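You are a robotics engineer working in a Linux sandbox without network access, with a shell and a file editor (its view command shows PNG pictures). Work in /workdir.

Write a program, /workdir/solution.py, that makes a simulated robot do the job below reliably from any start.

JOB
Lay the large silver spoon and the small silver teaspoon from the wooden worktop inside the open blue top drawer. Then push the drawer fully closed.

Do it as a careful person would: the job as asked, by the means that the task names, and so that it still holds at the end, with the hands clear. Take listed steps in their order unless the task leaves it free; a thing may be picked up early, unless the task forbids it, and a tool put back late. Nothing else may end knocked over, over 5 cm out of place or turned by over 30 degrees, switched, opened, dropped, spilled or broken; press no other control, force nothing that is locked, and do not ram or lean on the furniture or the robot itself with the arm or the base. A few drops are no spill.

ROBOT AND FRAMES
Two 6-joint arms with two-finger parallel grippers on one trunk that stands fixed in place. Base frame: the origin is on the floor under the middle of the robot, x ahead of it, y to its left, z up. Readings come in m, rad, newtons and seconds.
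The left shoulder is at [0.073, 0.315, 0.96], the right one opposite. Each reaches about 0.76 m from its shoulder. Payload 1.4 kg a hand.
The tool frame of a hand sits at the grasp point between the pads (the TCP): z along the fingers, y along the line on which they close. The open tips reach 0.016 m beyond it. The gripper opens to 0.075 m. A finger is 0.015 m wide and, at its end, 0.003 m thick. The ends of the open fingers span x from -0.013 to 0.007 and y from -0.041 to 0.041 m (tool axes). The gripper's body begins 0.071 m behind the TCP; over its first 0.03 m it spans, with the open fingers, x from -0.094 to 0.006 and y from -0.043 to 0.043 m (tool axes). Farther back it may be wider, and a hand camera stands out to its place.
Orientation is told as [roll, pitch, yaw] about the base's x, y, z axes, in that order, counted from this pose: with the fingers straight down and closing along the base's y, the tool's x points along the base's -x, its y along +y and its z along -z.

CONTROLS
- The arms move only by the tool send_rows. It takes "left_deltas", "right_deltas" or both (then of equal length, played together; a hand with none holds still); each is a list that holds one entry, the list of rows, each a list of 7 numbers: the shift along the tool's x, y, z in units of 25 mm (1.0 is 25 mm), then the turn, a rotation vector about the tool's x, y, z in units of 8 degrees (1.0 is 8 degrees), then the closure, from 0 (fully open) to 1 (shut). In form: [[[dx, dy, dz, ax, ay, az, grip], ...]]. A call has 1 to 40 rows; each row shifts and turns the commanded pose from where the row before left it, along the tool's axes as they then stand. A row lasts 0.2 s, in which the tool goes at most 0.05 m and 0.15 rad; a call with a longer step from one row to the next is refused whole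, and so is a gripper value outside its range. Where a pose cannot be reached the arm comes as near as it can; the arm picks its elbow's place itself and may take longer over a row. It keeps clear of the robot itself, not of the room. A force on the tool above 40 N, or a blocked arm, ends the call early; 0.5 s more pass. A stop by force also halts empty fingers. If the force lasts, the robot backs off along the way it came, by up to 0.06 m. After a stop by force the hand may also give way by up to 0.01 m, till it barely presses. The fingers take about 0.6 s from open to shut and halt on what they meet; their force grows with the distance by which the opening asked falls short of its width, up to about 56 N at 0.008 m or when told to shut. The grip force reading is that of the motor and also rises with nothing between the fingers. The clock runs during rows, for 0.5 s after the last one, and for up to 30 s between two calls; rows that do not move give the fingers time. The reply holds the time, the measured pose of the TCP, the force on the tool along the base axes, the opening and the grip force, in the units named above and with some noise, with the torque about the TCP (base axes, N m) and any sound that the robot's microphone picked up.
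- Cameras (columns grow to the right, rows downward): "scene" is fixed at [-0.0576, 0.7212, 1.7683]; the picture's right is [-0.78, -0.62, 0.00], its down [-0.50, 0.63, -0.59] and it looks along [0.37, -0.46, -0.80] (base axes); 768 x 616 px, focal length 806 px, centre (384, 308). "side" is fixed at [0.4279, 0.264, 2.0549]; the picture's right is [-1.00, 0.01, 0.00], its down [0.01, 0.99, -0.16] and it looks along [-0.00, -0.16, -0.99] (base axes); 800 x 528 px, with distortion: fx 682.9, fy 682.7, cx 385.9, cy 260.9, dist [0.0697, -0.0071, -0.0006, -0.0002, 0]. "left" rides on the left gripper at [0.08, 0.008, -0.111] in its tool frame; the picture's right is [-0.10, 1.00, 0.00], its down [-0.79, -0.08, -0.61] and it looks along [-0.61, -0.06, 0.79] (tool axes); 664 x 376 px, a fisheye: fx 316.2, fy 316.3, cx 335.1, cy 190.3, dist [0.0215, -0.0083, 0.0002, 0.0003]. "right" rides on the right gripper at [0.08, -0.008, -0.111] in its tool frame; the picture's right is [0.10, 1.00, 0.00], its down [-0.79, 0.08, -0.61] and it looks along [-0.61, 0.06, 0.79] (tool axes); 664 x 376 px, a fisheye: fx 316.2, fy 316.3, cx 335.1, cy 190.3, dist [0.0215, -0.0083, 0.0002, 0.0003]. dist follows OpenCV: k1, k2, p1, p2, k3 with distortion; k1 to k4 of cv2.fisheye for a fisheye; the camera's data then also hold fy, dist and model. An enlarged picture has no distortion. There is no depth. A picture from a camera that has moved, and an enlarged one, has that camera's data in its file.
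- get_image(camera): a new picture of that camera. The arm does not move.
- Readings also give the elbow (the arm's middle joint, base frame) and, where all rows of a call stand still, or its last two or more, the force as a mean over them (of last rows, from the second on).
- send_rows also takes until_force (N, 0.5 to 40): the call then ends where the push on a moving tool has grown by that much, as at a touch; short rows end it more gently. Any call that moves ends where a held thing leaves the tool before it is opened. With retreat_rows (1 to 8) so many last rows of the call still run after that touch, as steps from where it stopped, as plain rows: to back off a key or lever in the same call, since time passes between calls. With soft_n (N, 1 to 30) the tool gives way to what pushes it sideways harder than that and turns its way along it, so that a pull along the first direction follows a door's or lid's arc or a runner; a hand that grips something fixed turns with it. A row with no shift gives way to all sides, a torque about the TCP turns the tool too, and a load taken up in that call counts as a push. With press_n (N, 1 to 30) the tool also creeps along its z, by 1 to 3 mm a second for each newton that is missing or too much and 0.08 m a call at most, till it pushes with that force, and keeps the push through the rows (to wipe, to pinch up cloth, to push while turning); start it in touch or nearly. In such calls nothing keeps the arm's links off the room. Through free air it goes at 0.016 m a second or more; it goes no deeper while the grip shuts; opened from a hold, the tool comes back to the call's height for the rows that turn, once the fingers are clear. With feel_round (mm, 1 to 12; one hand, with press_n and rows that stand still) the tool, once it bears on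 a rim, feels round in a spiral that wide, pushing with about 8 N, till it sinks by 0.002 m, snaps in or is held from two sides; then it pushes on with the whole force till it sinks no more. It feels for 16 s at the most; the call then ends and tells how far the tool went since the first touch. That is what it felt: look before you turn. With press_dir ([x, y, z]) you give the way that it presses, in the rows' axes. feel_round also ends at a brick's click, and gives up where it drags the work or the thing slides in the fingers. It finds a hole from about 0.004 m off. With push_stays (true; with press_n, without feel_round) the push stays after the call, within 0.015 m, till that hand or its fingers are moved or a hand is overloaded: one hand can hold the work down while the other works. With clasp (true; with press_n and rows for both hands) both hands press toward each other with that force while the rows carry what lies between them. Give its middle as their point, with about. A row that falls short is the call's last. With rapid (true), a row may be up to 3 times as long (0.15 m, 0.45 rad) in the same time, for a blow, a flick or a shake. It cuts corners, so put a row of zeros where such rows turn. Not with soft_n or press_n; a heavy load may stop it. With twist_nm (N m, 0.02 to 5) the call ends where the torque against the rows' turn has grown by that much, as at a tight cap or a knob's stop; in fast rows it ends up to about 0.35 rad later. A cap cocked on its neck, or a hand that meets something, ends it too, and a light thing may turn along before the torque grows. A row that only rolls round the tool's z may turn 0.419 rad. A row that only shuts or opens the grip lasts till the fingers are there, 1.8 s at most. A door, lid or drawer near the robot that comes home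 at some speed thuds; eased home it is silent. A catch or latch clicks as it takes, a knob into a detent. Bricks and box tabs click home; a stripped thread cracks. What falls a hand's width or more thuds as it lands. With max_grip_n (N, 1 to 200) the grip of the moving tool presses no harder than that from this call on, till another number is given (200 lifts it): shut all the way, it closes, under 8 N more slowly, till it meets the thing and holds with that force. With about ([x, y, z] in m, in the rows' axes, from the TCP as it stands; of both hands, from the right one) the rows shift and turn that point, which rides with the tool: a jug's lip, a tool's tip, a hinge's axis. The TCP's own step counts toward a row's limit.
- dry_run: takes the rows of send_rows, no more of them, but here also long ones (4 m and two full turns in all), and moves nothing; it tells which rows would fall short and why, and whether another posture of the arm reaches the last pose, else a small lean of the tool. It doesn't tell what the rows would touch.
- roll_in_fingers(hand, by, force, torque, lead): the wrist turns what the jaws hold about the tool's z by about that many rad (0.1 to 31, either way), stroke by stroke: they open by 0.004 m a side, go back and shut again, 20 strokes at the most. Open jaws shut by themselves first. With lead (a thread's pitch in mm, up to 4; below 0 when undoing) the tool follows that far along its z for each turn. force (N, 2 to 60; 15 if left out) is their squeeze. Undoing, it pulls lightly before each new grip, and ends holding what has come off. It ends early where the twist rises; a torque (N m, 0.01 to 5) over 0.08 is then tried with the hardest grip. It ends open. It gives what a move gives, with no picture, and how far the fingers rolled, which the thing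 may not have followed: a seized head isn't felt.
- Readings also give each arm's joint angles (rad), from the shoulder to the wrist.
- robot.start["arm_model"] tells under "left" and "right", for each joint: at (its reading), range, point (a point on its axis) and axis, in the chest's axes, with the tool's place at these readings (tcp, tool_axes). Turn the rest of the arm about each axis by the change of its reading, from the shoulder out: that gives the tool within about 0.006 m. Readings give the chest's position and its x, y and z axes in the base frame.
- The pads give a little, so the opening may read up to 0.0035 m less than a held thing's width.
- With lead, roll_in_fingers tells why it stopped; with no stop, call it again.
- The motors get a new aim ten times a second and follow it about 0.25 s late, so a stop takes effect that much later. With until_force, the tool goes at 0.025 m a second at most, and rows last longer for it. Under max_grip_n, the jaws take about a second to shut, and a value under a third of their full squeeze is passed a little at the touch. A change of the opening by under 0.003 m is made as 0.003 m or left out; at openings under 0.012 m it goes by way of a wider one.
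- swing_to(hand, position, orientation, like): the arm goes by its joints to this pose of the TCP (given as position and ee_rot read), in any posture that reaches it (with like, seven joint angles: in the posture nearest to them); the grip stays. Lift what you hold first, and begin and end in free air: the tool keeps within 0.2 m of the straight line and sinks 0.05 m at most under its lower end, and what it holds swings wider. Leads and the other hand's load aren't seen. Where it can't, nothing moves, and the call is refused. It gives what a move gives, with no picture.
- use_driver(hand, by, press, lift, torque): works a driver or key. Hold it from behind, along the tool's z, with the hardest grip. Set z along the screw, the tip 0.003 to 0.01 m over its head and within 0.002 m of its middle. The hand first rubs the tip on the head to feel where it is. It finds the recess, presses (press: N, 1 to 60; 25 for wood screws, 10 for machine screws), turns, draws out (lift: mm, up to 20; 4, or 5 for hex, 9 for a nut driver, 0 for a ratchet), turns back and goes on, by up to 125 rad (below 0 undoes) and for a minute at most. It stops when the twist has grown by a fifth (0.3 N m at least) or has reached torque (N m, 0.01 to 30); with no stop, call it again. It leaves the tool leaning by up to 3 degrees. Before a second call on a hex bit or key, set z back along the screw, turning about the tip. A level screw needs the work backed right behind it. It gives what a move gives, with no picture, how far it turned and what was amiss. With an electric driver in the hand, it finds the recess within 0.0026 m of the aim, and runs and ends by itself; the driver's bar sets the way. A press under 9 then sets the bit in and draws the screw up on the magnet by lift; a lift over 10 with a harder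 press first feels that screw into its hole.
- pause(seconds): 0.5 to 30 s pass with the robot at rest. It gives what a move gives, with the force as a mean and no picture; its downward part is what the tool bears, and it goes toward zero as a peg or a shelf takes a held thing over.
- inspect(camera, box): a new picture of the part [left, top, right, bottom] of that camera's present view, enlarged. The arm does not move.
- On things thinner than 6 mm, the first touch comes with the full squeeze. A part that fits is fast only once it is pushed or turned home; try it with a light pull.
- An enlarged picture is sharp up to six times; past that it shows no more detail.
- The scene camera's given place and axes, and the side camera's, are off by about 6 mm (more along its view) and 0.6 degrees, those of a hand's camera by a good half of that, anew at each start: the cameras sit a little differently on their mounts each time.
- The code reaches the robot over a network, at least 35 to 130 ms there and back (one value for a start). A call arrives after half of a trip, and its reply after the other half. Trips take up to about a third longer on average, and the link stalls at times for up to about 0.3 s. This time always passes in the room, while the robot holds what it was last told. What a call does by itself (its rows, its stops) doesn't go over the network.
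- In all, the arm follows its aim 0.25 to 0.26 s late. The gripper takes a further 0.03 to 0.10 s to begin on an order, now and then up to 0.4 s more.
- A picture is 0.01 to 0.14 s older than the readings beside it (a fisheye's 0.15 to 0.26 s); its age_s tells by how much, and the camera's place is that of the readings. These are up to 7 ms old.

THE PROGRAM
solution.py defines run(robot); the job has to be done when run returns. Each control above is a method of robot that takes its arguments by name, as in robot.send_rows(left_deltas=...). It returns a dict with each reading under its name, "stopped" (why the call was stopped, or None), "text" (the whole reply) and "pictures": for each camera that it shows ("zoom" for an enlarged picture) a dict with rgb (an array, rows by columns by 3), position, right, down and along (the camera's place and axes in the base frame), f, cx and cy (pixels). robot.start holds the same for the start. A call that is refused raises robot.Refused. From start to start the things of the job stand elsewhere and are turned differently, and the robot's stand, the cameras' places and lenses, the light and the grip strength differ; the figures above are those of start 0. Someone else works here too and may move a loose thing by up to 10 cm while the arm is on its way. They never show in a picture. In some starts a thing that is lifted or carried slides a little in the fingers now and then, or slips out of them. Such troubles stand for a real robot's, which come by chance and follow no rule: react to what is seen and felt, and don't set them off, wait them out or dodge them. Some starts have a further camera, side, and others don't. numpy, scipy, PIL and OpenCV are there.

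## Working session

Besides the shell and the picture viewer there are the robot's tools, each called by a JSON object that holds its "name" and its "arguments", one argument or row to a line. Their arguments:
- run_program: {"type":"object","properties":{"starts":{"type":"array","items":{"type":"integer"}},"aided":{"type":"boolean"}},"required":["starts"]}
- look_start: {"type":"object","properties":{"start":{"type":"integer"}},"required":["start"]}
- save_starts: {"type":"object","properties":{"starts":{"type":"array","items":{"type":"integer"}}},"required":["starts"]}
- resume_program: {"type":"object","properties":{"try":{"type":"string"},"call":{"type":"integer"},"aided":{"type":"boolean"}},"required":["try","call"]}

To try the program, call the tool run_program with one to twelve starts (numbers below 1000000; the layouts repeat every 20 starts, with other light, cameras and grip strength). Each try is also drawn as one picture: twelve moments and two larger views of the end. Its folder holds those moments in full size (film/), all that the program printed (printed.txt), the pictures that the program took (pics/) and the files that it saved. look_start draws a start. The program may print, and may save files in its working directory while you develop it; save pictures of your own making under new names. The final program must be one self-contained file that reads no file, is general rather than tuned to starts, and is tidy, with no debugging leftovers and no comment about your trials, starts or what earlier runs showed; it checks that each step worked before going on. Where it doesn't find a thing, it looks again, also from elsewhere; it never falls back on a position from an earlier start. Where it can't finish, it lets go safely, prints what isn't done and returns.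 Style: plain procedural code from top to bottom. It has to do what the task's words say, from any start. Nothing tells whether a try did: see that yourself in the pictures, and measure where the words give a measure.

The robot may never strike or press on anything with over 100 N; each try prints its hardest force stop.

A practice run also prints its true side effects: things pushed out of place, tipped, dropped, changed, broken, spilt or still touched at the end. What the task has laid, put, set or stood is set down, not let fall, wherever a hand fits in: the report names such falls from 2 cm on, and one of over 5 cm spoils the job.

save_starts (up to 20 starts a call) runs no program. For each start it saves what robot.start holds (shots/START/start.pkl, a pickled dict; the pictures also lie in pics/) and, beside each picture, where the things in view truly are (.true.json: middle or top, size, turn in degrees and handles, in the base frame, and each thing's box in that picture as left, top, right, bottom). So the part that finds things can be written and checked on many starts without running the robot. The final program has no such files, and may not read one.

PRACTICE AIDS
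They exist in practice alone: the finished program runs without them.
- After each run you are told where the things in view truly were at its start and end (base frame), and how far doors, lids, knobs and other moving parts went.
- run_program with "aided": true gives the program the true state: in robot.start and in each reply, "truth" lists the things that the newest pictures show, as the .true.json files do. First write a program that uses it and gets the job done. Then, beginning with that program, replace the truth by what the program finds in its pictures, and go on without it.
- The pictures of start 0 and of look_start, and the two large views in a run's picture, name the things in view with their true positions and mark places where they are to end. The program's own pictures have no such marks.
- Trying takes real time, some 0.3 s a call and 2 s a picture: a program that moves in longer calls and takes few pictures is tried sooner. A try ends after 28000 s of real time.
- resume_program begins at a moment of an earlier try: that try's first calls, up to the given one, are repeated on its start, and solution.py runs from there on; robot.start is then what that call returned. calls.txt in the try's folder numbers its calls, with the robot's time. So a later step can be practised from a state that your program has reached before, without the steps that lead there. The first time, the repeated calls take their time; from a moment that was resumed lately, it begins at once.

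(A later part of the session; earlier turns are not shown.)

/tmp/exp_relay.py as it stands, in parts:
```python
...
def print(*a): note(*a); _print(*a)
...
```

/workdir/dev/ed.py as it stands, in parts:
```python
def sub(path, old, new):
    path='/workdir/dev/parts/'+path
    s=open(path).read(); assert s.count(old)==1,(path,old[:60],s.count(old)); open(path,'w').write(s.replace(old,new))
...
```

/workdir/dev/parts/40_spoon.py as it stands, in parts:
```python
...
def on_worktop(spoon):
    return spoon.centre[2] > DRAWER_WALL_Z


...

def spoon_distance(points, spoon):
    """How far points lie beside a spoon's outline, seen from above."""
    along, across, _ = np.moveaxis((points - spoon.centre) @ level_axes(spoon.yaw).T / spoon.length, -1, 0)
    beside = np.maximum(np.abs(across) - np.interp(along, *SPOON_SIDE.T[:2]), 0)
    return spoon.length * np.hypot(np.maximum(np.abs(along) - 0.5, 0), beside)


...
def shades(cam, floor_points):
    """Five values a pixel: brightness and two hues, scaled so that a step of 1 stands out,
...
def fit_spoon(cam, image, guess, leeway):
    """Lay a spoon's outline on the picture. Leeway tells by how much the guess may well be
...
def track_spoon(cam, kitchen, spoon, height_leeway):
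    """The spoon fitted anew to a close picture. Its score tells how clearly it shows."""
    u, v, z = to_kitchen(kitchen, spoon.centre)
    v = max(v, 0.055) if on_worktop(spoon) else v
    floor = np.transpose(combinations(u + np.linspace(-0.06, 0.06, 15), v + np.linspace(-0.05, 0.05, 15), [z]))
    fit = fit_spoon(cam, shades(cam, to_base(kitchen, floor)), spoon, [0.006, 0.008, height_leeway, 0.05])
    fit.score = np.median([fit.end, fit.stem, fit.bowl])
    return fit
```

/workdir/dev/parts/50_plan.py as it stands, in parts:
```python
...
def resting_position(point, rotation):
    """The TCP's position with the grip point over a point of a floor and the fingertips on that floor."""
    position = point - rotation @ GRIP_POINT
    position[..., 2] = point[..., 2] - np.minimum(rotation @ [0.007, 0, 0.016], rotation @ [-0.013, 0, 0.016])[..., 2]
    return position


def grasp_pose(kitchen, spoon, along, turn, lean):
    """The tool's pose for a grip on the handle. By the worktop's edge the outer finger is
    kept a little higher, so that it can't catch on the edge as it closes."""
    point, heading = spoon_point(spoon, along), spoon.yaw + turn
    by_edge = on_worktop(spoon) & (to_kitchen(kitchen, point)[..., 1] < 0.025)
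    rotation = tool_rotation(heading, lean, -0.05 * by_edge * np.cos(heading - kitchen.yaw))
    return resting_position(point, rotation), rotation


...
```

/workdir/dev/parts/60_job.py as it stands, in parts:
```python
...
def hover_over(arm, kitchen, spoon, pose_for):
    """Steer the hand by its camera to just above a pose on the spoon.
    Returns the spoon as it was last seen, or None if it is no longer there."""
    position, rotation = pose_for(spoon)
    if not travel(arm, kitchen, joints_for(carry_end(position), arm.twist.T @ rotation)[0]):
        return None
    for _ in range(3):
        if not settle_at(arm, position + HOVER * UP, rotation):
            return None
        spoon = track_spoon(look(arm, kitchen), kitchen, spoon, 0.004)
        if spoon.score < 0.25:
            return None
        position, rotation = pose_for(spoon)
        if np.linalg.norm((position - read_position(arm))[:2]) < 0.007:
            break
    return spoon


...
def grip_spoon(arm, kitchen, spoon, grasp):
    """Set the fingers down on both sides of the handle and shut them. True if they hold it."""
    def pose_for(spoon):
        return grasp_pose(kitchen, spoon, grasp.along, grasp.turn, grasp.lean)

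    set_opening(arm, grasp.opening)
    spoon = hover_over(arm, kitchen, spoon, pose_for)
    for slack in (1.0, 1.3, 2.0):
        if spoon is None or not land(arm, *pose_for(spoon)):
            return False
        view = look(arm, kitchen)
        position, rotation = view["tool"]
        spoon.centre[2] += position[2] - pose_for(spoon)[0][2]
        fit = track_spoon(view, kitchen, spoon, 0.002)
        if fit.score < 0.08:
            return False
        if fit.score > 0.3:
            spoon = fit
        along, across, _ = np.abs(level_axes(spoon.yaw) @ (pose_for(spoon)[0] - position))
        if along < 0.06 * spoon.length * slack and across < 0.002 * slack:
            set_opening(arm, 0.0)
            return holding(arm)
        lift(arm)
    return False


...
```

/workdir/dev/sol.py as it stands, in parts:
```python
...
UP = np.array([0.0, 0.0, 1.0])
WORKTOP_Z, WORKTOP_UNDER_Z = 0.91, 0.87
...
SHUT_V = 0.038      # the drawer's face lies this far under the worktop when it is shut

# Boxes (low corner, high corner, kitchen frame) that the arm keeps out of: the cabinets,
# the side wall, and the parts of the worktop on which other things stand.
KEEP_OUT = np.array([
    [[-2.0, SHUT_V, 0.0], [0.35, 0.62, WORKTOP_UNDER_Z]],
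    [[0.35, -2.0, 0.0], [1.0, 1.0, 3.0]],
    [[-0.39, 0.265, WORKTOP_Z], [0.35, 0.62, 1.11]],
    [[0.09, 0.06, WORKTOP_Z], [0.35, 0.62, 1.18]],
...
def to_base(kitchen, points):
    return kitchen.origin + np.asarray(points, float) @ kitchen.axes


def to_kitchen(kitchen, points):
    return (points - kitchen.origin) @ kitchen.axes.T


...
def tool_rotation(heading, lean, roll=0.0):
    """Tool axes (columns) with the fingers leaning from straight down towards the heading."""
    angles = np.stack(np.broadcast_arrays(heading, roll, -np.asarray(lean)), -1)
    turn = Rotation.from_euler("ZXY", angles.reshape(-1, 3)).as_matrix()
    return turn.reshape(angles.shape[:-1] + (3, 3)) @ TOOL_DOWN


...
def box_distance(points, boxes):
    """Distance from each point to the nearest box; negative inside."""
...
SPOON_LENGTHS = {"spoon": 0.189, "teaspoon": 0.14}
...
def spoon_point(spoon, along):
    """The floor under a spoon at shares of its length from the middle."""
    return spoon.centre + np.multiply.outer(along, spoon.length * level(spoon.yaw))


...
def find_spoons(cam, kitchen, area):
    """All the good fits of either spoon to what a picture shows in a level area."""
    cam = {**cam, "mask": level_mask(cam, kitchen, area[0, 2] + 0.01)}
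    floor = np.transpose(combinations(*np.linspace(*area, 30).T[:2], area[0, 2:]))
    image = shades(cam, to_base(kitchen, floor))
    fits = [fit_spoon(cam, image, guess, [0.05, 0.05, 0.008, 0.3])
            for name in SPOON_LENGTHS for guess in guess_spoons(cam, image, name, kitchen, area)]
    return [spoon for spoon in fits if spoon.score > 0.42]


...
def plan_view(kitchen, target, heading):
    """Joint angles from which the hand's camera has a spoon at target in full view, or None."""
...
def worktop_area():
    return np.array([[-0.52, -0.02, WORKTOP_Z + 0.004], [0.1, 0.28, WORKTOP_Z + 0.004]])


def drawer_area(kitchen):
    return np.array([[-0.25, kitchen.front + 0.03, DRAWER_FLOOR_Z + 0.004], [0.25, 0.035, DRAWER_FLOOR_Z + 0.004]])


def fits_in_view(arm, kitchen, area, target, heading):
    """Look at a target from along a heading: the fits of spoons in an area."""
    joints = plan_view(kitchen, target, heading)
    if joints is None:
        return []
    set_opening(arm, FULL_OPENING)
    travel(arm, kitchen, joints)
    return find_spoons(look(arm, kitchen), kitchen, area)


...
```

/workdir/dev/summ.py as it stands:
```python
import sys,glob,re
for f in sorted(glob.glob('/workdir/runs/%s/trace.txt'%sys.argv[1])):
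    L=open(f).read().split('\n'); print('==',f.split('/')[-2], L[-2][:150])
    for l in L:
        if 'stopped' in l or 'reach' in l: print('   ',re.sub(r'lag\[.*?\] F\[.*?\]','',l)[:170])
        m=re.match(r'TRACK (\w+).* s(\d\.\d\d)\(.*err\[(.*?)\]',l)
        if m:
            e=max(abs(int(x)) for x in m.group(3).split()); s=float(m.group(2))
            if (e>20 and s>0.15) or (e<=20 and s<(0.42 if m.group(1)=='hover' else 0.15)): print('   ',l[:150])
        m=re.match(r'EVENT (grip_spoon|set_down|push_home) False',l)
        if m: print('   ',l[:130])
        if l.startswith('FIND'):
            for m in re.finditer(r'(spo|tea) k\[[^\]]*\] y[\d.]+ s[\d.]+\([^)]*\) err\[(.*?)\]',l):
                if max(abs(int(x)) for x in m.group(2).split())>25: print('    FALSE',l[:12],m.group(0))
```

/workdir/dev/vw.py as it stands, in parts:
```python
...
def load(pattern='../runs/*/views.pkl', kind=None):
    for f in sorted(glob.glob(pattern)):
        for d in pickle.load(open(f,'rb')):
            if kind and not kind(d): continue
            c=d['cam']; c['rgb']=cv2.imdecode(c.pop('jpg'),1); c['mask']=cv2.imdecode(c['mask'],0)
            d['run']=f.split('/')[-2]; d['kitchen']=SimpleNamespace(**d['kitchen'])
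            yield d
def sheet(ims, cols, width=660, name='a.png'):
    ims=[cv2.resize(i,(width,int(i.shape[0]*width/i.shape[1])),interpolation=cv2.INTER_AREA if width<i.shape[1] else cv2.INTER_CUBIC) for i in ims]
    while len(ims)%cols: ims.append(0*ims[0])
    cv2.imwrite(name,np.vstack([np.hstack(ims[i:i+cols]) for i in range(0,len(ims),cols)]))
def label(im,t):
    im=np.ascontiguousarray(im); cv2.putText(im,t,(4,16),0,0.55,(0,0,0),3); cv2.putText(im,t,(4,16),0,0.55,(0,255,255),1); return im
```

{"name": "run_program", "arguments": {
  "starts": [251,233,240,241,242,243,244,245,246,247],
  "aided": true
}}

```text
start 251: the program ran to its end; ended at 257 s after 125 calls; force stops 0; side effects: none; picture: runs/020_start251/film.png
truly, at the start (base frame, m): spoon middle [0.665, 0.199, 0.919], turned -42.0 degrees; top shake counter drawer inside top [0.71, -0.044, 0.76], turned -45.0 degrees; teaspoon middle [0.623, 0.065, 0.917], turned 135.0 degrees; top shake counter drawer middle [0.663, -0.091, 0.778], slid to 0.32 (shut 0.0, open 0.475); gym towel middle [0.614, -0.536, 1.132], its own corners [[0.709, -0.434, 1.019], [0.515, -0.617, 1.032], [0.526, -0.635, 1.026], [0.716, -0.45, 1.037]], 12% lying open; shaker cup middle [0.693, 0.41, 0.985], turned 135.0 degrees
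truly, at the end (base frame, m): spoon middle [0.82, 0.071, 0.768], turned -55.0 degrees; teaspoon middle [0.736, 0.213, 0.767], turned 52.0 degrees; top shake counter drawer middle [0.89, 0.135, 0.778], slid to -0.0 (shut 0.0, open 0.475); gym towel middle [0.614, -0.536, 1.132], its own corners [[0.709, -0.434, 1.019], [0.515, -0.617, 1.032], [0.526, -0.635, 1.026], [0.716, -0.45, 1.037]], 12% lying open
truly, parts that move: top shake counter drawer slides from 0 (shut) to 475 (open) mm: 320 at the start, -0 to 320.1 on the way, -0 at the end; shake mixer power switch slides from 0 (shut) to 16 (open) mm: 0 at the start, 0 to 0 on the way, 0 at the end; shake mixer cup holder turns from 0 (shut) to 360 (open) degrees: -0 at the start, -0 to -0 on the way, -0 at the end; second shake counter drawer slides from 0 (shut) to 475 (open) mm: 0 at the start, 0 to 0 on the way, 0 at the end
Done: both spoons lie in the drawer and it is shut.
grip+ set_- grip+ set_+ rake rake grip+ set_+ push+ calls 125 t 256.5

start 233: the program ran to its end; ended at 529 s after 203 calls; force stops 0; side effects: none; picture: runs/020_start233/film.png
truly, at the start (base frame, m): spoon middle [0.636, 0.313, 0.919], turned -50.0 degrees; teaspoon middle [0.667, 0.368, 0.917], turned 138.0 degrees; top shake counter drawer middle [0.593, 0.121, 0.778], slid to 0.32 (shut 0.0, open 0.475); gym towel middle [0.543, -0.324, 1.132], its own corners [[0.639, -0.222, 1.019], [0.444, -0.405, 1.032], [0.455, -0.423, 1.026], [0.645, -0.238, 1.037]], 12% lying open; whey tablet middle [0.74, 0.384, 0.922], turned -175.0 degrees; whey tablet middle [0.73, 0.423, 0.922], turned 135.0 degrees; whey tablet dish middle [0.746, 0.407, 0.917], turned 135.0 degrees; whey tablet middle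 [0.768, 0.413, 0.922], turned -125.0 degrees; shaker cup middle [0.622, 0.622, 0.985], turned 135.0 degrees; shaker cup middle [0.707, 0.566, 0.985], turned 135.0 degrees; shaker lid middle [0.622, 0.622, 1.077], turned 135.0 degrees
truly, at the end (base frame, m): spoon middle [0.602, 0.111, 0.768], turned -46.0 degrees; top shake counter drawer inside top [0.639, 0.168, 0.76], turned -45.0 degrees; teaspoon middle [0.59, 0.311, 0.917], turned 117.0 degrees; top shake counter drawer middle [0.593, 0.121, 0.778], slid to 0.32 (shut 0.0, open 0.475); gym towel middle [0.543, -0.324, 1.132], its own corners [[0.639, -0.222, 1.019], [0.444, -0.405, 1.032], [0.455, -0.423, 1.026], [0.645, -0.238, 1.037]], 12% lying open; shaker lid middle [0.622, 0.622, 1.077], turned 135.0 degrees; shaker cup middle [0.622, 0.622, 0.985], turned 135.0 degrees
truly, parts that move: top shake counter drawer slides from 0 (shut) to 475 (open) mm: 320 at the start, 320 to 320 on the way, 320 at the end; shake mixer power switch slides from 0 (shut) to 16 (open) mm: 0 at the start, 0 to 0 on the way, 0 at the end; shake mixer cup holder turns from 0 (shut) to 360 (open) degrees: -0 at the start, -0 to -0 on the way, -0 at the end; second shake counter drawer slides from 0 (shut) to 475 (open) mm: 0 at the start, 0 to 0 on the way, 0 at the end; third shake counter drawer slides from 0 (shut) to 475 (open) mm: 0 at the start, 0 to 0 on the way, 0 at the end
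Not done: the teaspoon could not be laid in the drawer, which is left open.
grip+ set_+ rake calls 203 t 528.9

start 240: the program ran to its end; ended at 206 s after 104 calls; force stops 0; side effects: none; picture: runs/020_start240/film.png
truly, at the start (base frame, m): spoon middle [0.582, 0.353, 0.919], turned 121.0 degrees; top shake counter drawer inside top [0.64, 0.168, 0.76], turned -45.0 degrees; teaspoon middle [0.553, 0.277, 0.917], turned 135.0 degrees; top shake counter drawer middle [0.593, 0.121, 0.778], slid to 0.32 (shut 0.0, open 0.475); gym towel middle [0.543, -0.324, 1.132], its own corners [[0.639, -0.222, 1.019], [0.444, -0.405, 1.032], [0.455, -0.423, 1.026], [0.645, -0.238, 1.037]], 12% lying open; shaker cup middle [0.622, 0.622, 0.985], turned 135.0 degrees
truly, at the end (base frame, m): spoon middle [0.738, 0.364, 0.769], turned 117.0 degrees; teaspoon middle [0.786, 0.39, 0.767], turned 110.0 degrees; top shake counter drawer middle [0.819, 0.347, 0.778], slid to 0.0 (shut 0.0, open 0.475); gym towel middle [0.543, -0.324, 1.132], its own corners [[0.639, -0.222, 1.019], [0.444, -0.405, 1.032], [0.455, -0.423, 1.026], [0.645, -0.238, 1.037]], 12% lying open
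truly, parts that move: top shake counter drawer slides from 0 (shut) to 475 (open) mm: 320 at the start, 0 to 320.2 on the way, 0 at the end; shake mixer power switch slides from 0 (shut) to 16 (open) mm: 0 at the start, 0 to 0 on the way, 0 at the end; second shake counter drawer slides from 0 (shut) to 475 (open) mm: 0 at the start, 0 to 0 on the way, 0 at the end; third shake counter drawer slides from 0 (shut) to 475 (open) mm: 0 at the start, 0 to 0 on the way, 0 at the end
Done: both spoons lie in the drawer and it is shut.
grip- grip+ set_+ grip+ set_+ push+ calls 104 t 205.9

start 241: the program ran to its end; ended at 159 s after 76 calls; force stops 0; side effects: none; picture: runs/020_start241/film.png
truly, at the start (base frame, m): spoon middle [0.598, 0.363, 0.919], turned 130.0 degrees; top shake counter drawer inside top [0.64, 0.168, 0.76], turned -45.0 degrees; teaspoon middle [0.577, 0.266, 0.917], turned -34.0 degrees; top shake counter drawer middle [0.593, 0.121, 0.778], slid to 0.32 (shut 0.0, open 0.475); gym towel middle [0.543, -0.324, 1.132], its own corners [[0.639, -0.222, 1.019], [0.444, -0.405, 1.032], [0.455, -0.423, 1.026], [0.645, -0.238, 1.037]], 12% lying open; shaker cup middle [0.622, 0.622, 0.985], turned 135.0 degrees
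truly, at the end (base frame, m): spoon middle [0.748, 0.342, 0.769], turned 112.0 degrees; teaspoon middle [0.791, 0.366, 0.767], turned -44.0 degrees; top shake counter drawer middle [0.819, 0.347, 0.778], slid to -0.0 (shut 0.0, open 0.475); gym towel middle [0.543, -0.324, 1.132], its own corners [[0.639, -0.222, 1.019], [0.444, -0.405, 1.032], [0.455, -0.423, 1.026], [0.645, -0.238, 1.037]], 12% lying open
truly, parts that move: top shake counter drawer slides from 0 (shut) to 475 (open) mm: 320 at the start, 0 to 320 on the way, -0 at the end; shake mixer power switch slides from 0 (shut) to 16 (open) mm: 0 at the start, 0 to 0 on the way, 0 at the end; second shake counter drawer slides from 0 (shut) to 475 (open) mm: 0 at the start, 0 to 0 on the way, 0 at the end; third shake counter drawer slides from 0 (shut) to 475 (open) mm: 0 at the start, 0 to 0 on the way, 0 at the end
Done: both spoons lie in the drawer and it is shut.
grip+ set_+ grip+ set_+ push+ calls 76 t 158.7

start 242: the program ran to its end; ended at 164 s after 79 calls; force stops 0; side effects: none; picture: runs/020_start242/film.png
truly, at the start (base frame, m): spoon middle [0.546, 0.273, 0.919], turned 163.0 degrees; top shake counter drawer inside top [0.64, 0.027, 0.76], turned -45.0 degrees; teaspoon middle [0.553, 0.136, 0.917], turned 135.0 degrees; top shake counter drawer middle [0.593, -0.02, 0.778], slid to 0.32 (shut 0.0, open 0.475); gym towel middle [0.543, -0.465, 1.132], its own corners [[0.639, -0.363, 1.019], [0.444, -0.546, 1.032], [0.455, -0.564, 1.026], [0.645, -0.38, 1.037]], 12% lying open; shaker cup middle [0.622, 0.481, 0.985], turned 135.0 degrees; shaker lid middle [0.622, 0.481, 1.077], turned 135.0 degrees
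truly, at the end (base frame, m): spoon middle [0.758, 0.279, 0.769], turned 135.0 degrees; teaspoon middle [0.749, 0.209, 0.767], turned 135.0 degrees; top shake counter drawer middle [0.819, 0.206, 0.778], slid to -0.0 (shut 0.0, open 0.475); gym towel middle [0.543, -0.465, 1.132], its own corners [[0.639, -0.363, 1.019], [0.444, -0.546, 1.032], [0.455, -0.564, 1.026], [0.645, -0.38, 1.037]], 12% lying open
truly, parts that move: top shake counter drawer slides from 0 (shut) to 475 (open) mm: 320 at the start, 0 to 320.1 on the way, -0 at the end; shake mixer power switch slides from 0 (shut) to 16 (open) mm: 0 at the start, 0 to 0 on the way, 0 at the end; second shake counter drawer slides from 0 (shut) to 475 (open) mm: 0 at the start, 0 to 0 on the way, 0 at the end; third shake counter drawer slides from 0 (shut) to 475 (open) mm: 0 at the start, 0 to 0 on the way, 0 at the end
Done: both spoons lie in the drawer and it is shut.
grip+ set_+ grip+ set_+ push+ calls 79 t 164.3

start 243: the program ran to its end; ended at 218 s after 116 calls; force stops 0; side effects: none; picture: runs/020_start243/film.png
truly, at the start (base frame, m): spoon middle [0.634, 0.229, 0.919], turned 146.0 degrees; top shake counter drawer inside top [0.64, 0.027, 0.76], turned -45.0 degrees; teaspoon middle [0.648, 0.104, 0.917], turned -47.0 degrees; top shake counter drawer middle [0.593, -0.02, 0.778], slid to 0.32 (shut 0.0, open 0.475); gym towel middle [0.543, -0.465, 1.132], its own corners [[0.639, -0.363, 1.019], [0.444, -0.546, 1.032], [0.455, -0.564, 1.026], [0.645, -0.38, 1.037]], 12% lying open; shaker cup middle [0.622, 0.481, 0.985], turned 135.0 degrees; whey tablet middle [0.73, 0.281, 0.922], turned 135.0 degrees; shaker lid middle [0.622, 0.481, 1.077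], turned 135.0 degrees; whey tablet middle [0.74, 0.243, 0.922], turned -175.0 degrees; whey tablet dish middle [0.746, 0.265, 0.917], turned 135.0 degrees
truly, at the end (base frame, m): spoon middle [0.741, 0.191, 0.769], turned 135.0 degrees; teaspoon middle [0.807, 0.204, 0.767], turned -47.0 degrees; top shake counter drawer middle [0.819, 0.206, 0.778], slid to -0.0 (shut 0.0, open 0.475); gym towel middle [0.543, -0.465, 1.132], its own corners [[0.639, -0.363, 1.019], [0.444, -0.546, 1.032], [0.455, -0.564, 1.026], [0.645, -0.38, 1.037]], 12% lying open
truly, parts that move: top shake counter drawer slides from 0 (shut) to 475 (open) mm: 320 at the start, 0 to 320 on the way, -0 at the end; shake mixer power switch slides from 0 (shut) to 16 (open) mm: 0 at the start, 0 to 0 on the way, 0 at the end; second shake counter drawer slides from 0 (shut) to 475 (open) mm: 0 at the start, 0 to 0 on the way, 0 at the end; third shake counter drawer slides from 0 (shut) to 475 (open) mm: 0 at the start, 0 to 0 on the way, 0 at the end; shake mixer cup holder turns from 0 (shut) to 360 (open) degrees: -0 at the start, -0 to -0 on the way, -0 at the end
Done: both spoons lie in the drawer and it is shut.
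grip+ set_+ grip+ set_- grip+ set_+ push+ calls 116 t 218.4

start 244: the program ran to its end; ended at 160 s after 76 calls; force stops 0; side effects: none; picture: runs/020_start244/film.png
truly, at the start (base frame, m): spoon middle [0.576, 0.387, 0.919], turned -63.0 degrees; top shake counter drawer inside top [0.64, 0.168, 0.76], turned -45.0 degrees; teaspoon middle [0.553, 0.277, 0.917], turned 135.0 degrees; top shake counter drawer middle [0.593, 0.121, 0.778], slid to 0.32 (shut 0.0, open 0.475); gym towel middle [0.543, -0.324, 1.132], its own corners [[0.639, -0.222, 1.019], [0.444, -0.405, 1.032], [0.455, -0.423, 1.026], [0.645, -0.238, 1.037]], 12% lying open; shaker cup middle [0.622, 0.622, 0.985], turned 135.0 degrees
truly, at the end (base frame, m): spoon middle [0.785, 0.293, 0.768], turned -46.0 degrees; teaspoon middle [0.784, 0.393, 0.767], turned 135.0 degrees; top shake counter drawer middle [0.819, 0.347, 0.778], slid to 0.0 (shut 0.0, open 0.475); gym towel middle [0.543, -0.324, 1.132], its own corners [[0.639, -0.222, 1.019], [0.444, -0.405, 1.032], [0.455, -0.423, 1.026], [0.645, -0.238, 1.037]], 12% lying open
truly, parts that move: top shake counter drawer slides from 0 (shut) to 475 (open) mm: 320 at the start, 0 to 320.1 on the way, 0 at the end; shake mixer power switch slides from 0 (shut) to 16 (open) mm: 0 at the start, 0 to 0 on the way, 0 at the end; second shake counter drawer slides from 0 (shut) to 475 (open) mm: 0 at the start, 0 to 0 on the way, 0 at the end; third shake counter drawer slides from 0 (shut) to 475 (open) mm: 0 at the start, 0 to 0 on the way, 0 at the end
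Done: both spoons lie in the drawer and it is shut.
grip+ set_+ grip+ set_+ push+ calls 76 t 160.3

start 245: the program ran to its end; ended at 165 s after 79 calls; force stops 0; side effects: none; picture: runs/020_start245/film.png
truly, at the start (base frame, m): spoon middle [0.547, 0.227, 0.919], turned 128.0 degrees; top shake counter drawer inside top [0.64, 0.027, 0.76], turned -45.0 degrees; teaspoon middle [0.553, 0.136, 0.917], turned 135.0 degrees; top shake counter drawer middle [0.593, -0.02, 0.778], slid to 0.32 (shut 0.0, open 0.475); gym towel middle [0.543, -0.465, 1.132], its own corners [[0.639, -0.363, 1.019], [0.444, -0.546, 1.032], [0.455, -0.564, 1.026], [0.645, -0.38, 1.037]], 12% lying open; shaker cup middle [0.622, 0.481, 0.985], turned 135.0 degrees; whey tablet middle [0.73, 0.281, 0.922], turned 135.0 degrees; shaker lid middle [0.622, 0.481, 1.077], turned 135.0 degrees; whey tablet middle [0.74, 0.243, 0.922], turned -175.0 degrees; whey tablet dish middle [0.746, 0.265, 0.917], turned 135.0 degrees
truly, at the end (base frame, m): spoon middle [0.764, 0.248, 0.769], turned 135.0 degrees; teaspoon middle [0.758, 0.181, 0.767], turned 139.0 degrees; top shake counter drawer middle [0.819, 0.206, 0.778], slid to -0.0 (shut 0.0, open 0.475); gym towel middle [0.543, -0.465, 1.132], its own corners [[0.639, -0.363, 1.019], [0.444, -0.546, 1.032], [0.455, -0.564, 1.026], [0.645, -0.38, 1.037]], 12% lying open
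truly, parts that move: top shake counter drawer slides from 0 (shut) to 475 (open) mm: 320 at the start, 0 to 320.1 on the way, -0 at the end; shake mixer power switch slides from 0 (shut) to 16 (open) mm: 0 at the start, 0 to 0 on the way, 0 at the end; second shake counter drawer slides from 0 (shut) to 475 (open) mm: 0 at the start, 0 to 0 on the way, 0 at the end; third shake counter drawer slides from 0 (shut) to 475 (open) mm: 0 at the start, 0 to 0 on the way, 0 at the end
Done: both spoons lie in the drawer and it is shut.
grip+ set_+ grip+ set_+ push+ calls 79 t 164.5

start 246: the program ran to its end; ended at 197 s after 98 calls; force stops 0; side effects: none; picture: runs/020_start246/film.png
truly, at the start (base frame, m): spoon middle [0.553, 0.279, 0.919], turned 150.0 degrees; top shake counter drawer inside top [0.604, 0.062, 0.76], turned -45.0 degrees; teaspoon middle [0.538, 0.166, 0.917], turned -31.0 degrees; top shake counter drawer middle [0.557, 0.015, 0.778], slid to 0.32 (shut 0.0, open 0.475); gym towel middle [0.508, -0.43, 1.132], its own corners [[0.603, -0.328, 1.019], [0.409, -0.511, 1.032], [0.42, -0.529, 1.026], [0.61, -0.344, 1.037]], 12% lying open; shaker cup middle [0.587, 0.516, 0.985], turned 135.0 degrees; shaker cup middle [0.672, 0.46, 0.985], turned 135.0 degrees
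truly, at the end (base frame, m): spoon middle [0.716, 0.22, 0.769], turned 135.0 degrees; teaspoon middle [0.774, 0.258, 0.767], turned -44.0 degrees; top shake counter drawer middle [0.784, 0.241, 0.778], slid to -0.0 (shut 0.0, open 0.475); gym towel middle [0.508, -0.43, 1.132], its own corners [[0.603, -0.328, 1.019], [0.409, -0.511, 1.032], [0.42, -0.529, 1.026], [0.61, -0.344, 1.037]], 12% lying open
truly, parts that move: top shake counter drawer slides from 0 (shut) to 475 (open) mm: 320 at the start, 0 to 320 on the way, -0 at the end; shake mixer power switch slides from 0 (shut) to 16 (open) mm: 0 at the start, 0 to 0 on the way, 0 at the end; shake mixer cup holder turns from 0 (shut) to 360 (open) degrees: -0 at the start, -0 to -0 on the way, -0 at the end; second shake counter drawer slides from 0 (shut) to 475 (open) mm: 0 at the start, 0 to 0 on the way, 0 at the end; third shake counter drawer slides from 0 (shut) to 475 (open) mm: 0 at the start, 0 to 0 on the way, 0 at the end
Done: both spoons lie in the drawer and it is shut.
grip+ set_+ grip+ set_- grip+ set_+ push+ calls 98 t 196.7

start 247: the program ran to its end; ended at 166 s after 76 calls; force stops 0; side effects: none; picture: runs/020_start247/film.png
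truly, at the start (base frame, m): spoon middle [0.623, 0.346, 0.919], turned 137.0 degrees; top shake counter drawer inside top [0.64, 0.168, 0.76], turned -45.0 degrees; teaspoon middle [0.553, 0.277, 0.917], turned 135.0 degrees; top shake counter drawer middle [0.593, 0.121, 0.778], slid to 0.32 (shut 0.0, open 0.475); gym towel middle [0.543, -0.324, 1.132], its own corners [[0.639, -0.222, 1.019], [0.444, -0.405, 1.032], [0.455, -0.423, 1.026], [0.645, -0.238, 1.037]], 12% lying open; shaker cup middle [0.622, 0.622, 0.985], turned 135.0 degrees
truly, at the end (base frame, m): spoon middle [0.746, 0.327, 0.769], turned 135.0 degrees; teaspoon middle [0.792, 0.377, 0.767], turned 135.0 degrees; top shake counter drawer middle [0.819, 0.347, 0.778], slid to 0.0 (shut 0.0, open 0.475); gym towel middle [0.543, -0.324, 1.132], its own corners [[0.639, -0.222, 1.019], [0.444, -0.405, 1.032], [0.455, -0.423, 1.026], [0.645, -0.238, 1.037]], 12% lying open
truly, parts that move: top shake counter drawer slides from 0 (shut) to 475 (open) mm: 320 at the start, 0 to 320 on the way, 0 at the end; shake mixer power switch slides from 0 (shut) to 16 (open) mm: 0 at the start, 0 to 0 on the way, 0 at the end; second shake counter drawer slides from 0 (shut) to 475 (open) mm: 0 at the start, 0 to 0 on the way, 0 at the end; third shake counter drawer slides from 0 (shut) to 475 (open) mm: 0 at the start, 0 to 0 on the way, 0 at the end; shake mixer cup holder turns from 0 (shut) to 360 (open) degrees: -0 at the start, -0 to -0 on the way, -0 at the end
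Done: both spoons lie in the drawer and it is shut.
grip+ set_+ grip+ set_+ push+ calls 76 t 165.9
```

```bash
cd /workdir; grep -v "^  #\|   look" runs/020_start233/trace.txt | cut -c1-170 | sed -n '1,4p;15,50p'; python3 dev/summ.py '020*' | grep -v 233 | cut -c1-170
```

```text
KITCHEN 0.171 [0.6392 0.1633] -45.3 front -0.280 err [ 3. -7.] -0.3
KITCHEN 0.037 [0.7296 0.2601] -16.8 front -0.306 err [ -2. 126.] 28.2
KITCHEN 0.123 [0.6509 0.185 ] -44.9 front -0.286 err [-4. 17.] 0.1
FIND top spo k[-104   74  906] y355.7 s0.64(0.58 0.58 0.67) err[-3 -6] 0.7 | tea k[-124  128  912] y181.4 s0.57(0.47 0.47 0.67) err[ 6 13] -1.5
FIND top tea k[-124  129  910] y182.0 s0.59(0.52 0.47 0.68) err[ 7 12] -0.9
FIND top 
FIND top tea k[-114  123  910] y180.8 s0.61(0.56 0.56 0.64) err[-3 18] -2.2
FIND top tea k[-121  129  909] y181.9 s0.61(0.49 0.52 0.70) err[ 4 11] -1.0
FIND top tea k[-125  125  915] y183.0 s0.53(0.40 0.40 0.68) err[ 8 16] 0.0
FIND drawer spo k[  8 -84 762] y359.3 s0.59(0.74 0.45 0.57) err[-10   2] 0.4
PLAN teaspoon cost 17.3 rake a0.33 l36 pull [-0.1  -0.06]
FIND top tea k[-123  130  909] y182.0 s0.60(0.55 0.48 0.67) err[ 5 11] -1.0
PLAN teaspoon cost 17.3 rake a0.33 l36 pull [-0.08 -0.08]
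TRACK hover tea k[-124  132  911] y183.0 s0.02(0.02 0.02 0.03) err[-13 -85] 21.1 step [ 1.  -2.3  1.9] tip [ 0.35  4.15 26.38]
EVENT rake_spoon None o0.0000 spo k[ 18 -87 768] y359 t0 tea k[-132   46  917] y162 t18
FIND top tea k[-131   43  905] y158.8 s0.44(0.52 0.46 0.38) err[-2  2] -3.1
FIND top tea k[-133   39  908] y159.2 s0.42(0.50 0.36 0.40) err[-1  7] -2.7
FIND top 
FIND top tea k[-130   43  904] y158.9 s0.49(0.57 0.52 0.42) err[-3  2] -3.1
PLAN teaspoon cost 16.8 rake a0.33 l30 pull [-0.1   0.04]
FIND top tea k[-132   42  904] y158.7 s0.45(0.54 0.48 0.38) err[-1  4] -3.2
FIND top tea k[-133   40  907] y159.1 s0.42(0.48 0.37 0.41) err[-1  6] -2.8
FIND top tea k[ -3 256 916] y187.1 s0.45(0.62 0.29 0.43) err[-154 -193] 25.1
FIND top tea k[-130   43  903] y159.1 s0.46(0.55 0.49 0.39) err[-3  2] -2.9
PLAN teaspoon cost 16.8 rake a0.33 l30 pull [-0.1   0.04]
FIND top tea k[-131   43  905] y159.0 s0.45(0.53 0.50 0.38) err[-2  3] -2.9
FIND top tea k[-132   41  906] y159.4 s0.43(0.44 0.38 0.43) err[-2  5] -2.5
FIND top 
FIND top tea k[-130   42  904] y159.0 s0.47(0.56 0.49 0.40) err[-4  3] -3.0
PLAN teaspoon cost 16.8 rake a0.33 l30 pull [-0.1   0.04]
FIND top tea k[-132   43  904] y158.9 s0.44(0.53 0.48 0.36) err[-1  3] -3.0
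FIND top tea k[-133   40  907] y159.0 s0.42(0.50 0.34 0.41) err[-1  6] -3.0
FIND top tea k[  3 242 920] y196.6 s0.45(0.64 0.56 0.33) err[-185 -149] 34.7
FIND top tea k[-131   43  904] y159.0 s0.46(0.55 0.47 0.40) err[-3  3] -3.0
PLAN teaspoon cost 16.8 rake a0.33 l30 pull [-0.1   0.04]
FIND top tea k[-131   44  904] y158.8 s0.45(0.53 0.47 0.38) err[-1  2] -3.1
FIND top tea k[-132   40  907] y159.3 s0.43(0.45 0.39 0.42) err[-2  5] -2.6
FIND top tea k[  2 246 920] y196.8 s0.43(0.64 0.53 0.30) err[-186 -153] 34.9
FIND top tea k[-129   43  903] y159.2 s0.47(0.56 0.49 0.40) err[-3  2] -2.7
PLAN teaspoon cost 16.8 rake a0.33 l30 pull [-0.1   0.04]
    FALSE FIND drawer  tea k[ 36 -83 767] y355.1 s0.44(0.40 0.22 0.59) err[ 172 -210]
    FALSE FIND top tea tea k[ -3 256 916] y187.1 s0.45(0.62 0.29 0.43) err[-154 -193]
    FALSE FIND top tea tea k[  3 242 920] y196.6 s0.45(0.64 0.56 0.33) err[-185 -149]
    FALSE FIND top tea tea k[  2 246 920] y196.8 s0.43(0.64 0.53 0.30) err[-186 -153]
    FALSE FIND top tea tea k[-12 260 917] y186.8 s0.48(0.63 0.33 0.46) err[-145 -198]
    FALSE FIND top spo spo k[-27 249 919] y5.3 s0.44(0.45 0.21 0.55) err[-13 338]
    FALSE FIND top tea tea k[  2 244 919] y197.2 s0.42(0.64 0.56 0.28) err[-187 -149]
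    FALSE FIND top tea spo k[-28 266 913] y6.7 s0.43(0.39 0.26 0.55) err[ -3 356]
    FALSE FIND top tea tea k[  4 243 919] y195.9 s0.44(0.62 0.50 0.34) err[-185 -152]
    FALSE FIND top tea spo k[-23 270 910] y6.5 s0.42(0.37 0.23 0.57) err[  0 359]
    FALSE FIND top tea tea k[  1 243 920] y196.4 s0.44(0.64 0.51 0.33) err[-183 -151]
    FALSE FIND top tea tea k[  0 246 919] y197.2 s0.48(0.65 0.55 0.36) err[-185 -151]
    FALSE FIND top tea tea k[  5 242 919] y196.2 s0.47(0.65 0.54 0.35) err[-186 -150]
    FALSE FIND top tea tea k[  3 237 915] y196.4 s0.46(0.61 0.53 0.35) err[-184 -144]
    FALSE FIND top tea tea k[  5 242 921] y196.8 s0.45(0.65 0.51 0.33) err[-188 -148]
== 020_start240 grip- grip+ set_+ grip+ set_+ push+ calls 104 t 205.9
    TRACK hover tea k[-140   -5  912] y176.9 s0.33(0.33 0.38 0.01) err[-40  25] -3.3 step [1.9 8.6 0.2] tip [ -0.27 -11.52  29.5 ]
    TRACK hover tea k[-141   -5  912] y176.8 s0.33(0.33 0.38 -0.01) err[-38  25] -3.3 step [ 1.7 -0.1  0.6] tip [-0.27 -0.73 28.01]
    TRACK touch tea k[-144   -4  908] y177.0 s0.30(0.30 0.38 0.00) err[-36  24] -3.2 step [ 2.7 -0.8 -0. ] tip [-0.28  1.5   5.38]
    EVENT grip_spoon False o0.0000 spo k[-165   77  919] y165 t0 tea k[-178   22  917] y180 t13
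== 020_start241 grip+ set_+ grip+ set_+ push+ calls 76 t 158.7
== 020_start242 grip+ set_+ grip+ set_+ push+ calls 79 t 164.3
== 020_start243 grip+ set_+ grip+ set_- grip+ set_+ push+ calls 116 t 218.4
      #59 lift<set_down<g<lay_spoon t107 p[0.6695, 0.2065, 0.9784]  o0.0000 g43 stopped in row 6 (left hand): the held thing left the tool; the commanded pose is now the 
    EVENT set_down False o0.0000 spo k[-156  133  919] y192 t0 tea k[-16 -87 767] y358 t5
== 020_start244 grip+ set_+ grip+ set_+ push+ calls 76 t 160.3
== 020_start245 grip+ set_+ grip+ set_+ push+ calls 79 t 164.5
    FALSE FIND top spo tea k[-240    4  915] y6.6 s0.46(0.27 0.44 0.58) err[-96   6]
== 020_start246 grip+ set_+ grip+ set_- grip+ set_+ push+ calls 98 t 196.7
      #52 set_down<g<lay_spoon<work_on_spoon t101 p[0.5754, 0.1612, 0.9701]  o0.0000 g39 stopped in row 7 (left hand): the held thing left the tool; the commanded pose is
    EVENT set_down False o0.0000 spo k[-151   53  919] y195 t4 tea k[-33 -90 767] y0 t0
== 020_start247 grip+ set_+ grip+ set_+ push+ calls 76 t 165.9
== 020_start251 grip+ set_- grip+ set_+ rake rake grip+ set_+ push+ calls 125 t 256.5
      #21 lift<set_down<g<lay_spoon t44 p[0.6138, 0.2423, 0.9802]  o0.0000 g38 stopped in row 6 (left hand): the held thing left the tool; the commanded pose is now the m
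    EVENT set_down False o0.0000 spo k[-211  126  919] y3 t0 tea k[-139    2  917] y180 t0
    FALSE FIND top spo tea k[-239   -1  914] y6.3 s0.45(0.31 0.44 0.52) err[-100    8]
    TRACK hover tea k[-141    1  914] y180.2 s0.00(0.00 0.00 0.53) err[2 2] 0.3 step [-0.1 -0.9  0.7] tip [ 0.36  2.88 24.69]
```

```bash
cd /workdir; cat dev/vw.py; grep -B2 "FIND top.*k\[ -3 256\|FIND top tea k\[-131   43  905\] y158.8" runs/020_start233/trace.txt | grep get_image | head -3;  grep -B2 "k\[-240    4" runs/020_start245/trace.txt | grep get_image; grep -B2 "k\[-140   -5" runs/020_start240/trace.txt | grep get_image;  grep -B2 "tea k\[ 36 -83" runs/020_start233/trace.txt | grep get_image; grep -B2 "y180.2 s0.00" runs/020_start251/trace.txt | grep get_image
```

```text
import pickle, glob, cv2, numpy as np, os
from types import SimpleNamespace
def load(pattern='../runs/*/views.pkl', kind=None):
    for f in sorted(glob.glob(pattern)):
        for d in pickle.load(open(f,'rb')):
            if kind and not kind(d): continue
            c=d['cam']; c['rgb']=cv2.imdecode(c.pop('jpg'),1); c['mask']=cv2.imdecode(c['mask'],0)
            d['run']=f.split('/')[-2]; d['kitchen']=SimpleNamespace(**d['kitchen'])
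            yield d
def sheet(ims, cols, width=660, name='a.png'):
    ims=[cv2.resize(i,(width,int(i.shape[0]*width/i.shape[1])),interpolation=cv2.INTER_AREA if width<i.shape[1] else cv2.INTER_CUBIC) for i in ims]
    while len(ims)%cols: ims.append(0*ims[0])
    cv2.imwrite(name,np.vstack([np.hstack(ims[i:i+cols]) for i in range(0,len(ims),cols)]))
def label(im,t):
    im=np.ascontiguousarray(im); cv2.putText(im,t,(4,16),0,0.55,(0,0,0),3); cv2.putText(im,t,(4,16),0,0.55,(0,255,255),1); return im
  #64 get_image {'camera': 'left'}
  #76 get_image {'camera': 'left'}
  #8 get_image {'camera': 'left'}
  #13 get_image {'camera': 'left'}
  #41 get_image {'camera': 'left'}
  #61 get_image {'camera': 'left'}
```

```bash
cd /workdir/dev; python3 - <<'E'
from vw import *
R='../runs/020_start'
fs=['233/ov_064_find','233/ov_076_find','245/ov_008_find','240/ov_013_track','233/ov_041_find','251/ov_061_track']
sheet([label(cv2.imread(R+f+'.jpg'),f) for f in fs],2,name='/tmp/a.png')
E
```

```text
(no output)
```

View /tmp/a.png

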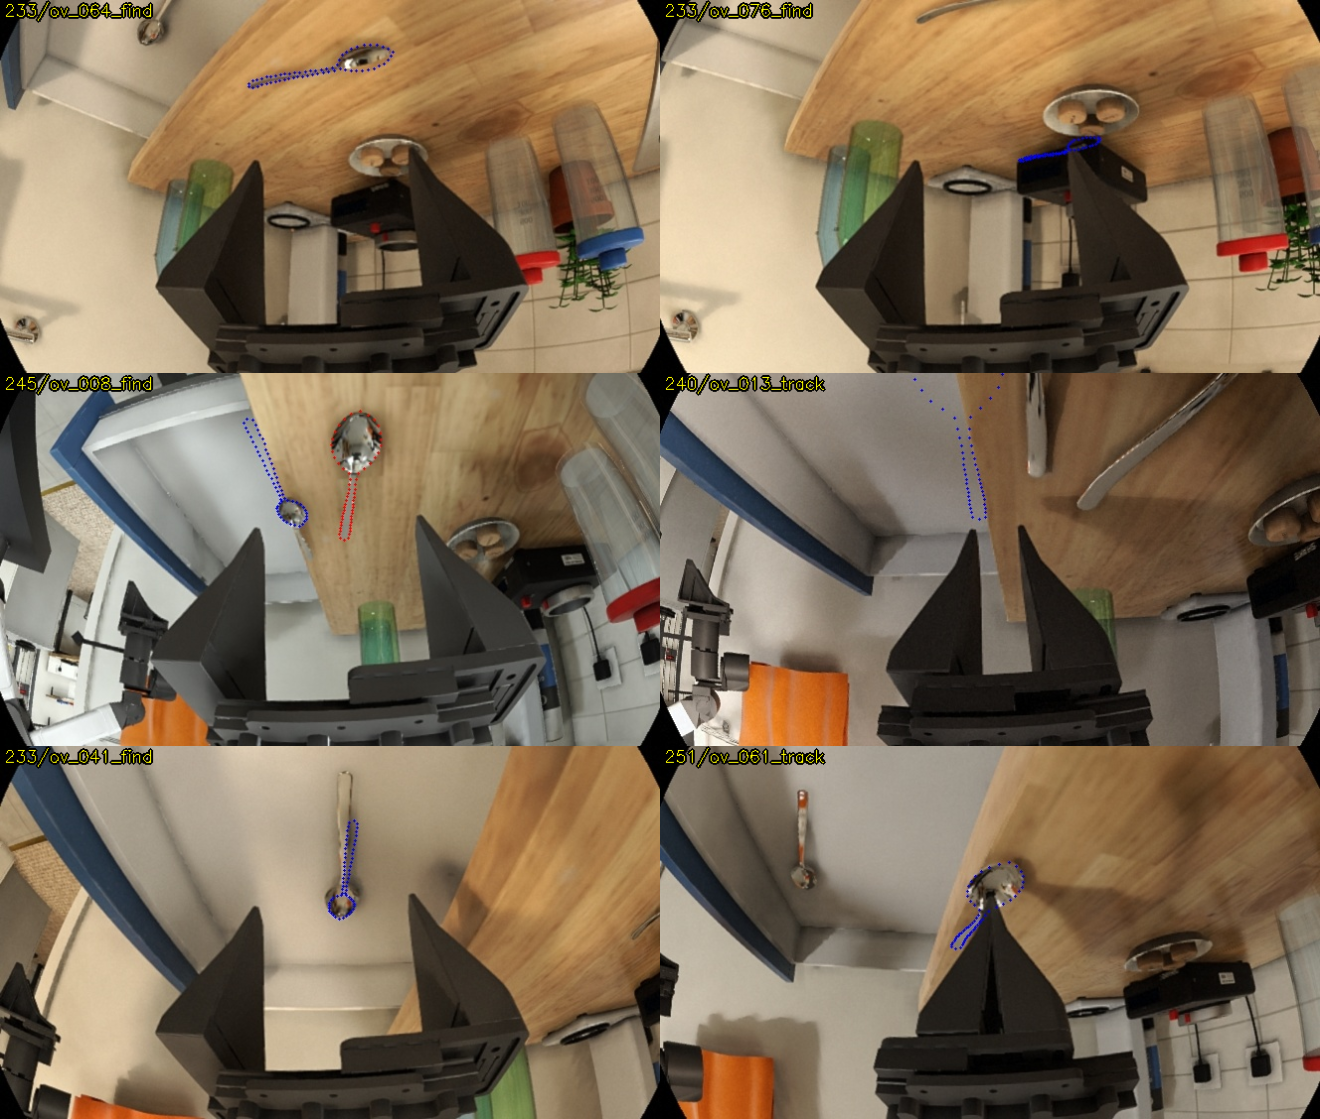

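```bash
cd /workdir/dev; python3 - <<'E'
from ed import *
sub('00_head.py','''# Boxes (low corner, high corner, kitchen frame) that the arm keeps out of: the cabinets,
# the side wall, and the parts of the worktop on which other things stand.
KEEP_OUT = np.array([
    [[-2.0, SHUT_V, 0.0], [0.35, 0.62, WORKTOP_UNDER_Z]],
    [[0.35, -2.0, 0.0], [1.0, 1.0, 3.0]],
    [[-0.39''','''# Boxes (low corner, high corner, kitchen frame) that the arm keeps out of: the cabinets and
# the side wall, and the parts of the worktop on which other things stand.
WALLS = np.array([
    [[-2.0, SHUT_V, 0.0], [0.35, 0.62, WORKTOP_UNDER_Z]],
    [[0.35, -2.0, 0.0], [1.0, 1.0, 3.0]],
])
CLUTTER = np.array([
    [[-0.39''')
sub('30_arm.py','KEEP_OUT','WALLS, CLUTTER')
sub('40_spoon.py','KEEP_OUT','CLUTTER')
sub('40_spoon.py','''    return [spoon for spoon in fits if spoon.score > 0.42]''','''    for spoon in fits:
        line = to_kitchen(kitchen, spoon_point(spoon, np.linspace(-0.5, 0.5, 5)) + 0.01 * UP)
        spoon.score -= 0.1 * (box_distance(line, CLUTTER).min() < 0.01)
    return [spoon for spoon in fits if spoon.score > 0.42]''')
sub('40_spoon.py','''    """All the good fits of either spoon to what a picture shows in a level area."""''','''    """All the good fits of either spoon to what a picture shows in a level area.
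    Close to other things, whose edges can look alike, a fit has to be better."""''')
sub('60_job.py','''    """Look at a target from along a heading: the fits of spoons in an area."""
    joints = plan_view(kitchen, target, heading)''','''    """Look at a target from along a heading: the fits of spoons in an area."""
    joints = plan_view(kitchen, np.append(target[:2], area[0, 2]), heading)''')
E
sh build.sh; grep -n KEEP_OUT sol.py; sed 's/spoon.score > 0.42/spoon.score > 0.2/' sol.py > sol_lo.py; cat > t_find2.py <<'E'
import os; os.environ['OMP_NUM_THREADS']='1'
import sys,pickle; from sol_lo import *
cv2.setNumThreads(1)
from vw import load
R=[]
for k,d in enumerate(load('../runs/0[12][4580]*/views.pkl',lambda d:d['kind']=='find')):
    if k%2!=int(sys.argv[1]) or d['run']=='018_start233': continue
    K=d['kitchen']; top=d['area'][0,2]>0.85
    fits=find_spoons(d['cam'],K,worktop_area() if top else drawer_area(K))
    R.append(dict(run=d['run'],n=d['n'],top=top,K=K,fits=fits,truth={n:(np.array(t['centre']),t['yaw']) for n,t in d['truth'].items() if n in SPOON_LENGTHS}))
pickle.dump(R,open('/tmp/find%s.pkl'%sys.argv[1],'wb'))
E
nohup sh -c 'python3 t_find2.py 0 & python3 t_find2.py 1; wait; echo done > /tmp/find.done' > /tmp/find.log 2>&1 &
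cd ..; python3 - <<'E'
import re,glob,numpy as np
T=[];F=[]
for f in sorted(glob.glob('runs/0[12][4580]*/trace.txt')):
    if '018_start233' in f: continue
    for l in open(f):
        m=re.match(r'TRACK hover (\w+).* s[-\d.]+\((.*?)\) err\[(.*?)\].*tip \[\s*(\S+)',l)
        if m:
            s=list(map(float,m.group(2).split())); e=max(abs(int(x)) for x in m.group(3).split()); a=float(m.group(4))
            (T if e<22 else F).append((max(s[2],(s[0]+s[1])/2),np.median(s),s,a,e,f[5:17]))
print(len(T),'true lowest'); [print(t) for t in sorted(T)[:10]]
print(len(F),'false highest'); [print(t) for t in sorted(F)[::-1][:8]]
E
```

```text
118 true lowest
(0.42500000000000004, np.float64(0.4), [0.45, 0.4, 0.35], 0.31, 7, '018_start230')
(0.475, np.float64(0.43), [0.43, 0.52, 0.0], -0.26, 4, '020_start246')
(0.48, np.float64(0.48), [0.33, 0.51, 0.48], -0.26, 2, '020_start246')
(0.49, np.float64(0.43), [0.36, 0.62, 0.43], -0.26, 5, '018_start206')
(0.49, np.float64(0.45), [0.39, 0.45, 0.49], -0.23, 5, '015_start216')
(0.495, np.float64(0.45), [0.45, 0.54, 0.24], 0.35, 5, '018_start251')
(0.5, np.float64(0.49), [0.51, 0.49, 0.0], -0.25, 4, '020_start246')
(0.51, np.float64(0.47), [0.47, 0.55, 0.44], -0.28, 5, '014_start213')
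(0.51, np.float64(0.48), [0.54, 0.48, 0.22], -0.26, 5, '014_start231')
(0.51, np.float64(0.49), [0.49, 0.53, 0.37], -0.27, 2, '018_start220')
12 false highest
(0.6200000000000001, np.float64(0.56), [0.68, 0.56, 0.18], -0.25, 25, '018_start230')
(0.36, np.float64(0.34), [0.34, 0.38, -0.0], -0.27, 45, '014_start212')
(0.36, np.float64(0.33), [0.33, 0.39, -0.0], -0.29, 48, '014_start212')
(0.355, np.float64(0.33), [0.33, 0.38, 0.01], -0.27, 40, '020_start240')
(0.355, np.float64(0.33), [0.33, 0.38, -0.01], -0.27, 38, '020_start240')
(0.16999999999999998, np.float64(0.13), [0.13, 0.21, 0.02], -0.26, 85, '018_start232')
(0.034999999999999996, np.float64(0.01), [0.01, 0.06, 0.0], -0.26, 74, '015_start208')
(0.03, np.float64(0.02), [0.02, 0.02, 0.03], 0.35, 85, '020_start233')
```

```bash
cd /workdir/dev; python3 - <<'E'
from ed import *
sub('40_spoon.py','''def spoon_distance(points, spoon):''','''def by_edge(kitchen, spoon, along):
    """Whether those points of a spoon lie right at the worktop's edge."""
    return on_worktop(spoon) & (to_kitchen(kitchen, spoon_point(spoon, along))[..., 1] < 0.025)


def spoon_distance(points, spoon):''')
sub('50_plan.py','''    point, heading = spoon_point(spoon, along), spoon.yaw + turn
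    by_edge = on_worktop(spoon) & (to_kitchen(kitchen, point)[..., 1] < 0.025)
    rotation = tool_rotation(heading, lean, -0.05 * by_edge * np.cos(heading - kitchen.yaw))
    return resting_position(point, rotation), rotation
''','''    heading = spoon.yaw + turn
    rotation = tool_rotation(heading, lean, -0.05 * by_edge(kitchen, spoon, along) * np.cos(heading - kitchen.yaw))
    return resting_position(spoon_point(spoon, along), rotation), rotation
''')
sub('60_job.py','''        if spoon.score < 0.25:
            return None
''','''        # The worktop's edge alone looks like one side of a handle.
        if max(spoon.bowl, (spoon.end + spoon.stem) / 2) < (0.38 if by_edge(kitchen, spoon, -0.25) else 0.25):
            return None
''')
sub('40_spoon.py','''    """The spoon fitted anew to a close picture. Its score tells how clearly it shows."""''','''    """The spoon fitted anew to a close picture."""''')
sub('40_spoon.py','''    fit = fit_spoon(cam, shades(cam, to_base(kitchen, floor)), spoon, [0.006, 0.008, height_leeway, 0.05])
    fit.score = np.median([fit.end, fit.stem, fit.bowl])
    return fit
''','''    return fit_spoon(cam, shades(cam, to_base(kitchen, floor)), spoon, [0.006, 0.008, height_leeway, 0.05])
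''')
sub('60_job.py','''        if fit.score < 0.08:
            return False
        if fit.score > 0.3:
''','''        shows = np.median([fit.end, fit.stem, fit.bowl])
        if shows < 0.08:
            return False
        if shows > 0.3:
''')
E
sh build.sh; while [ ! -f /tmp/find.done ] && [ $SECONDS -lt 560 ]; do sleep 10; done; cat /tmp/find.log; ls /tmp/find*
```

```text
/tmp/find.log
```

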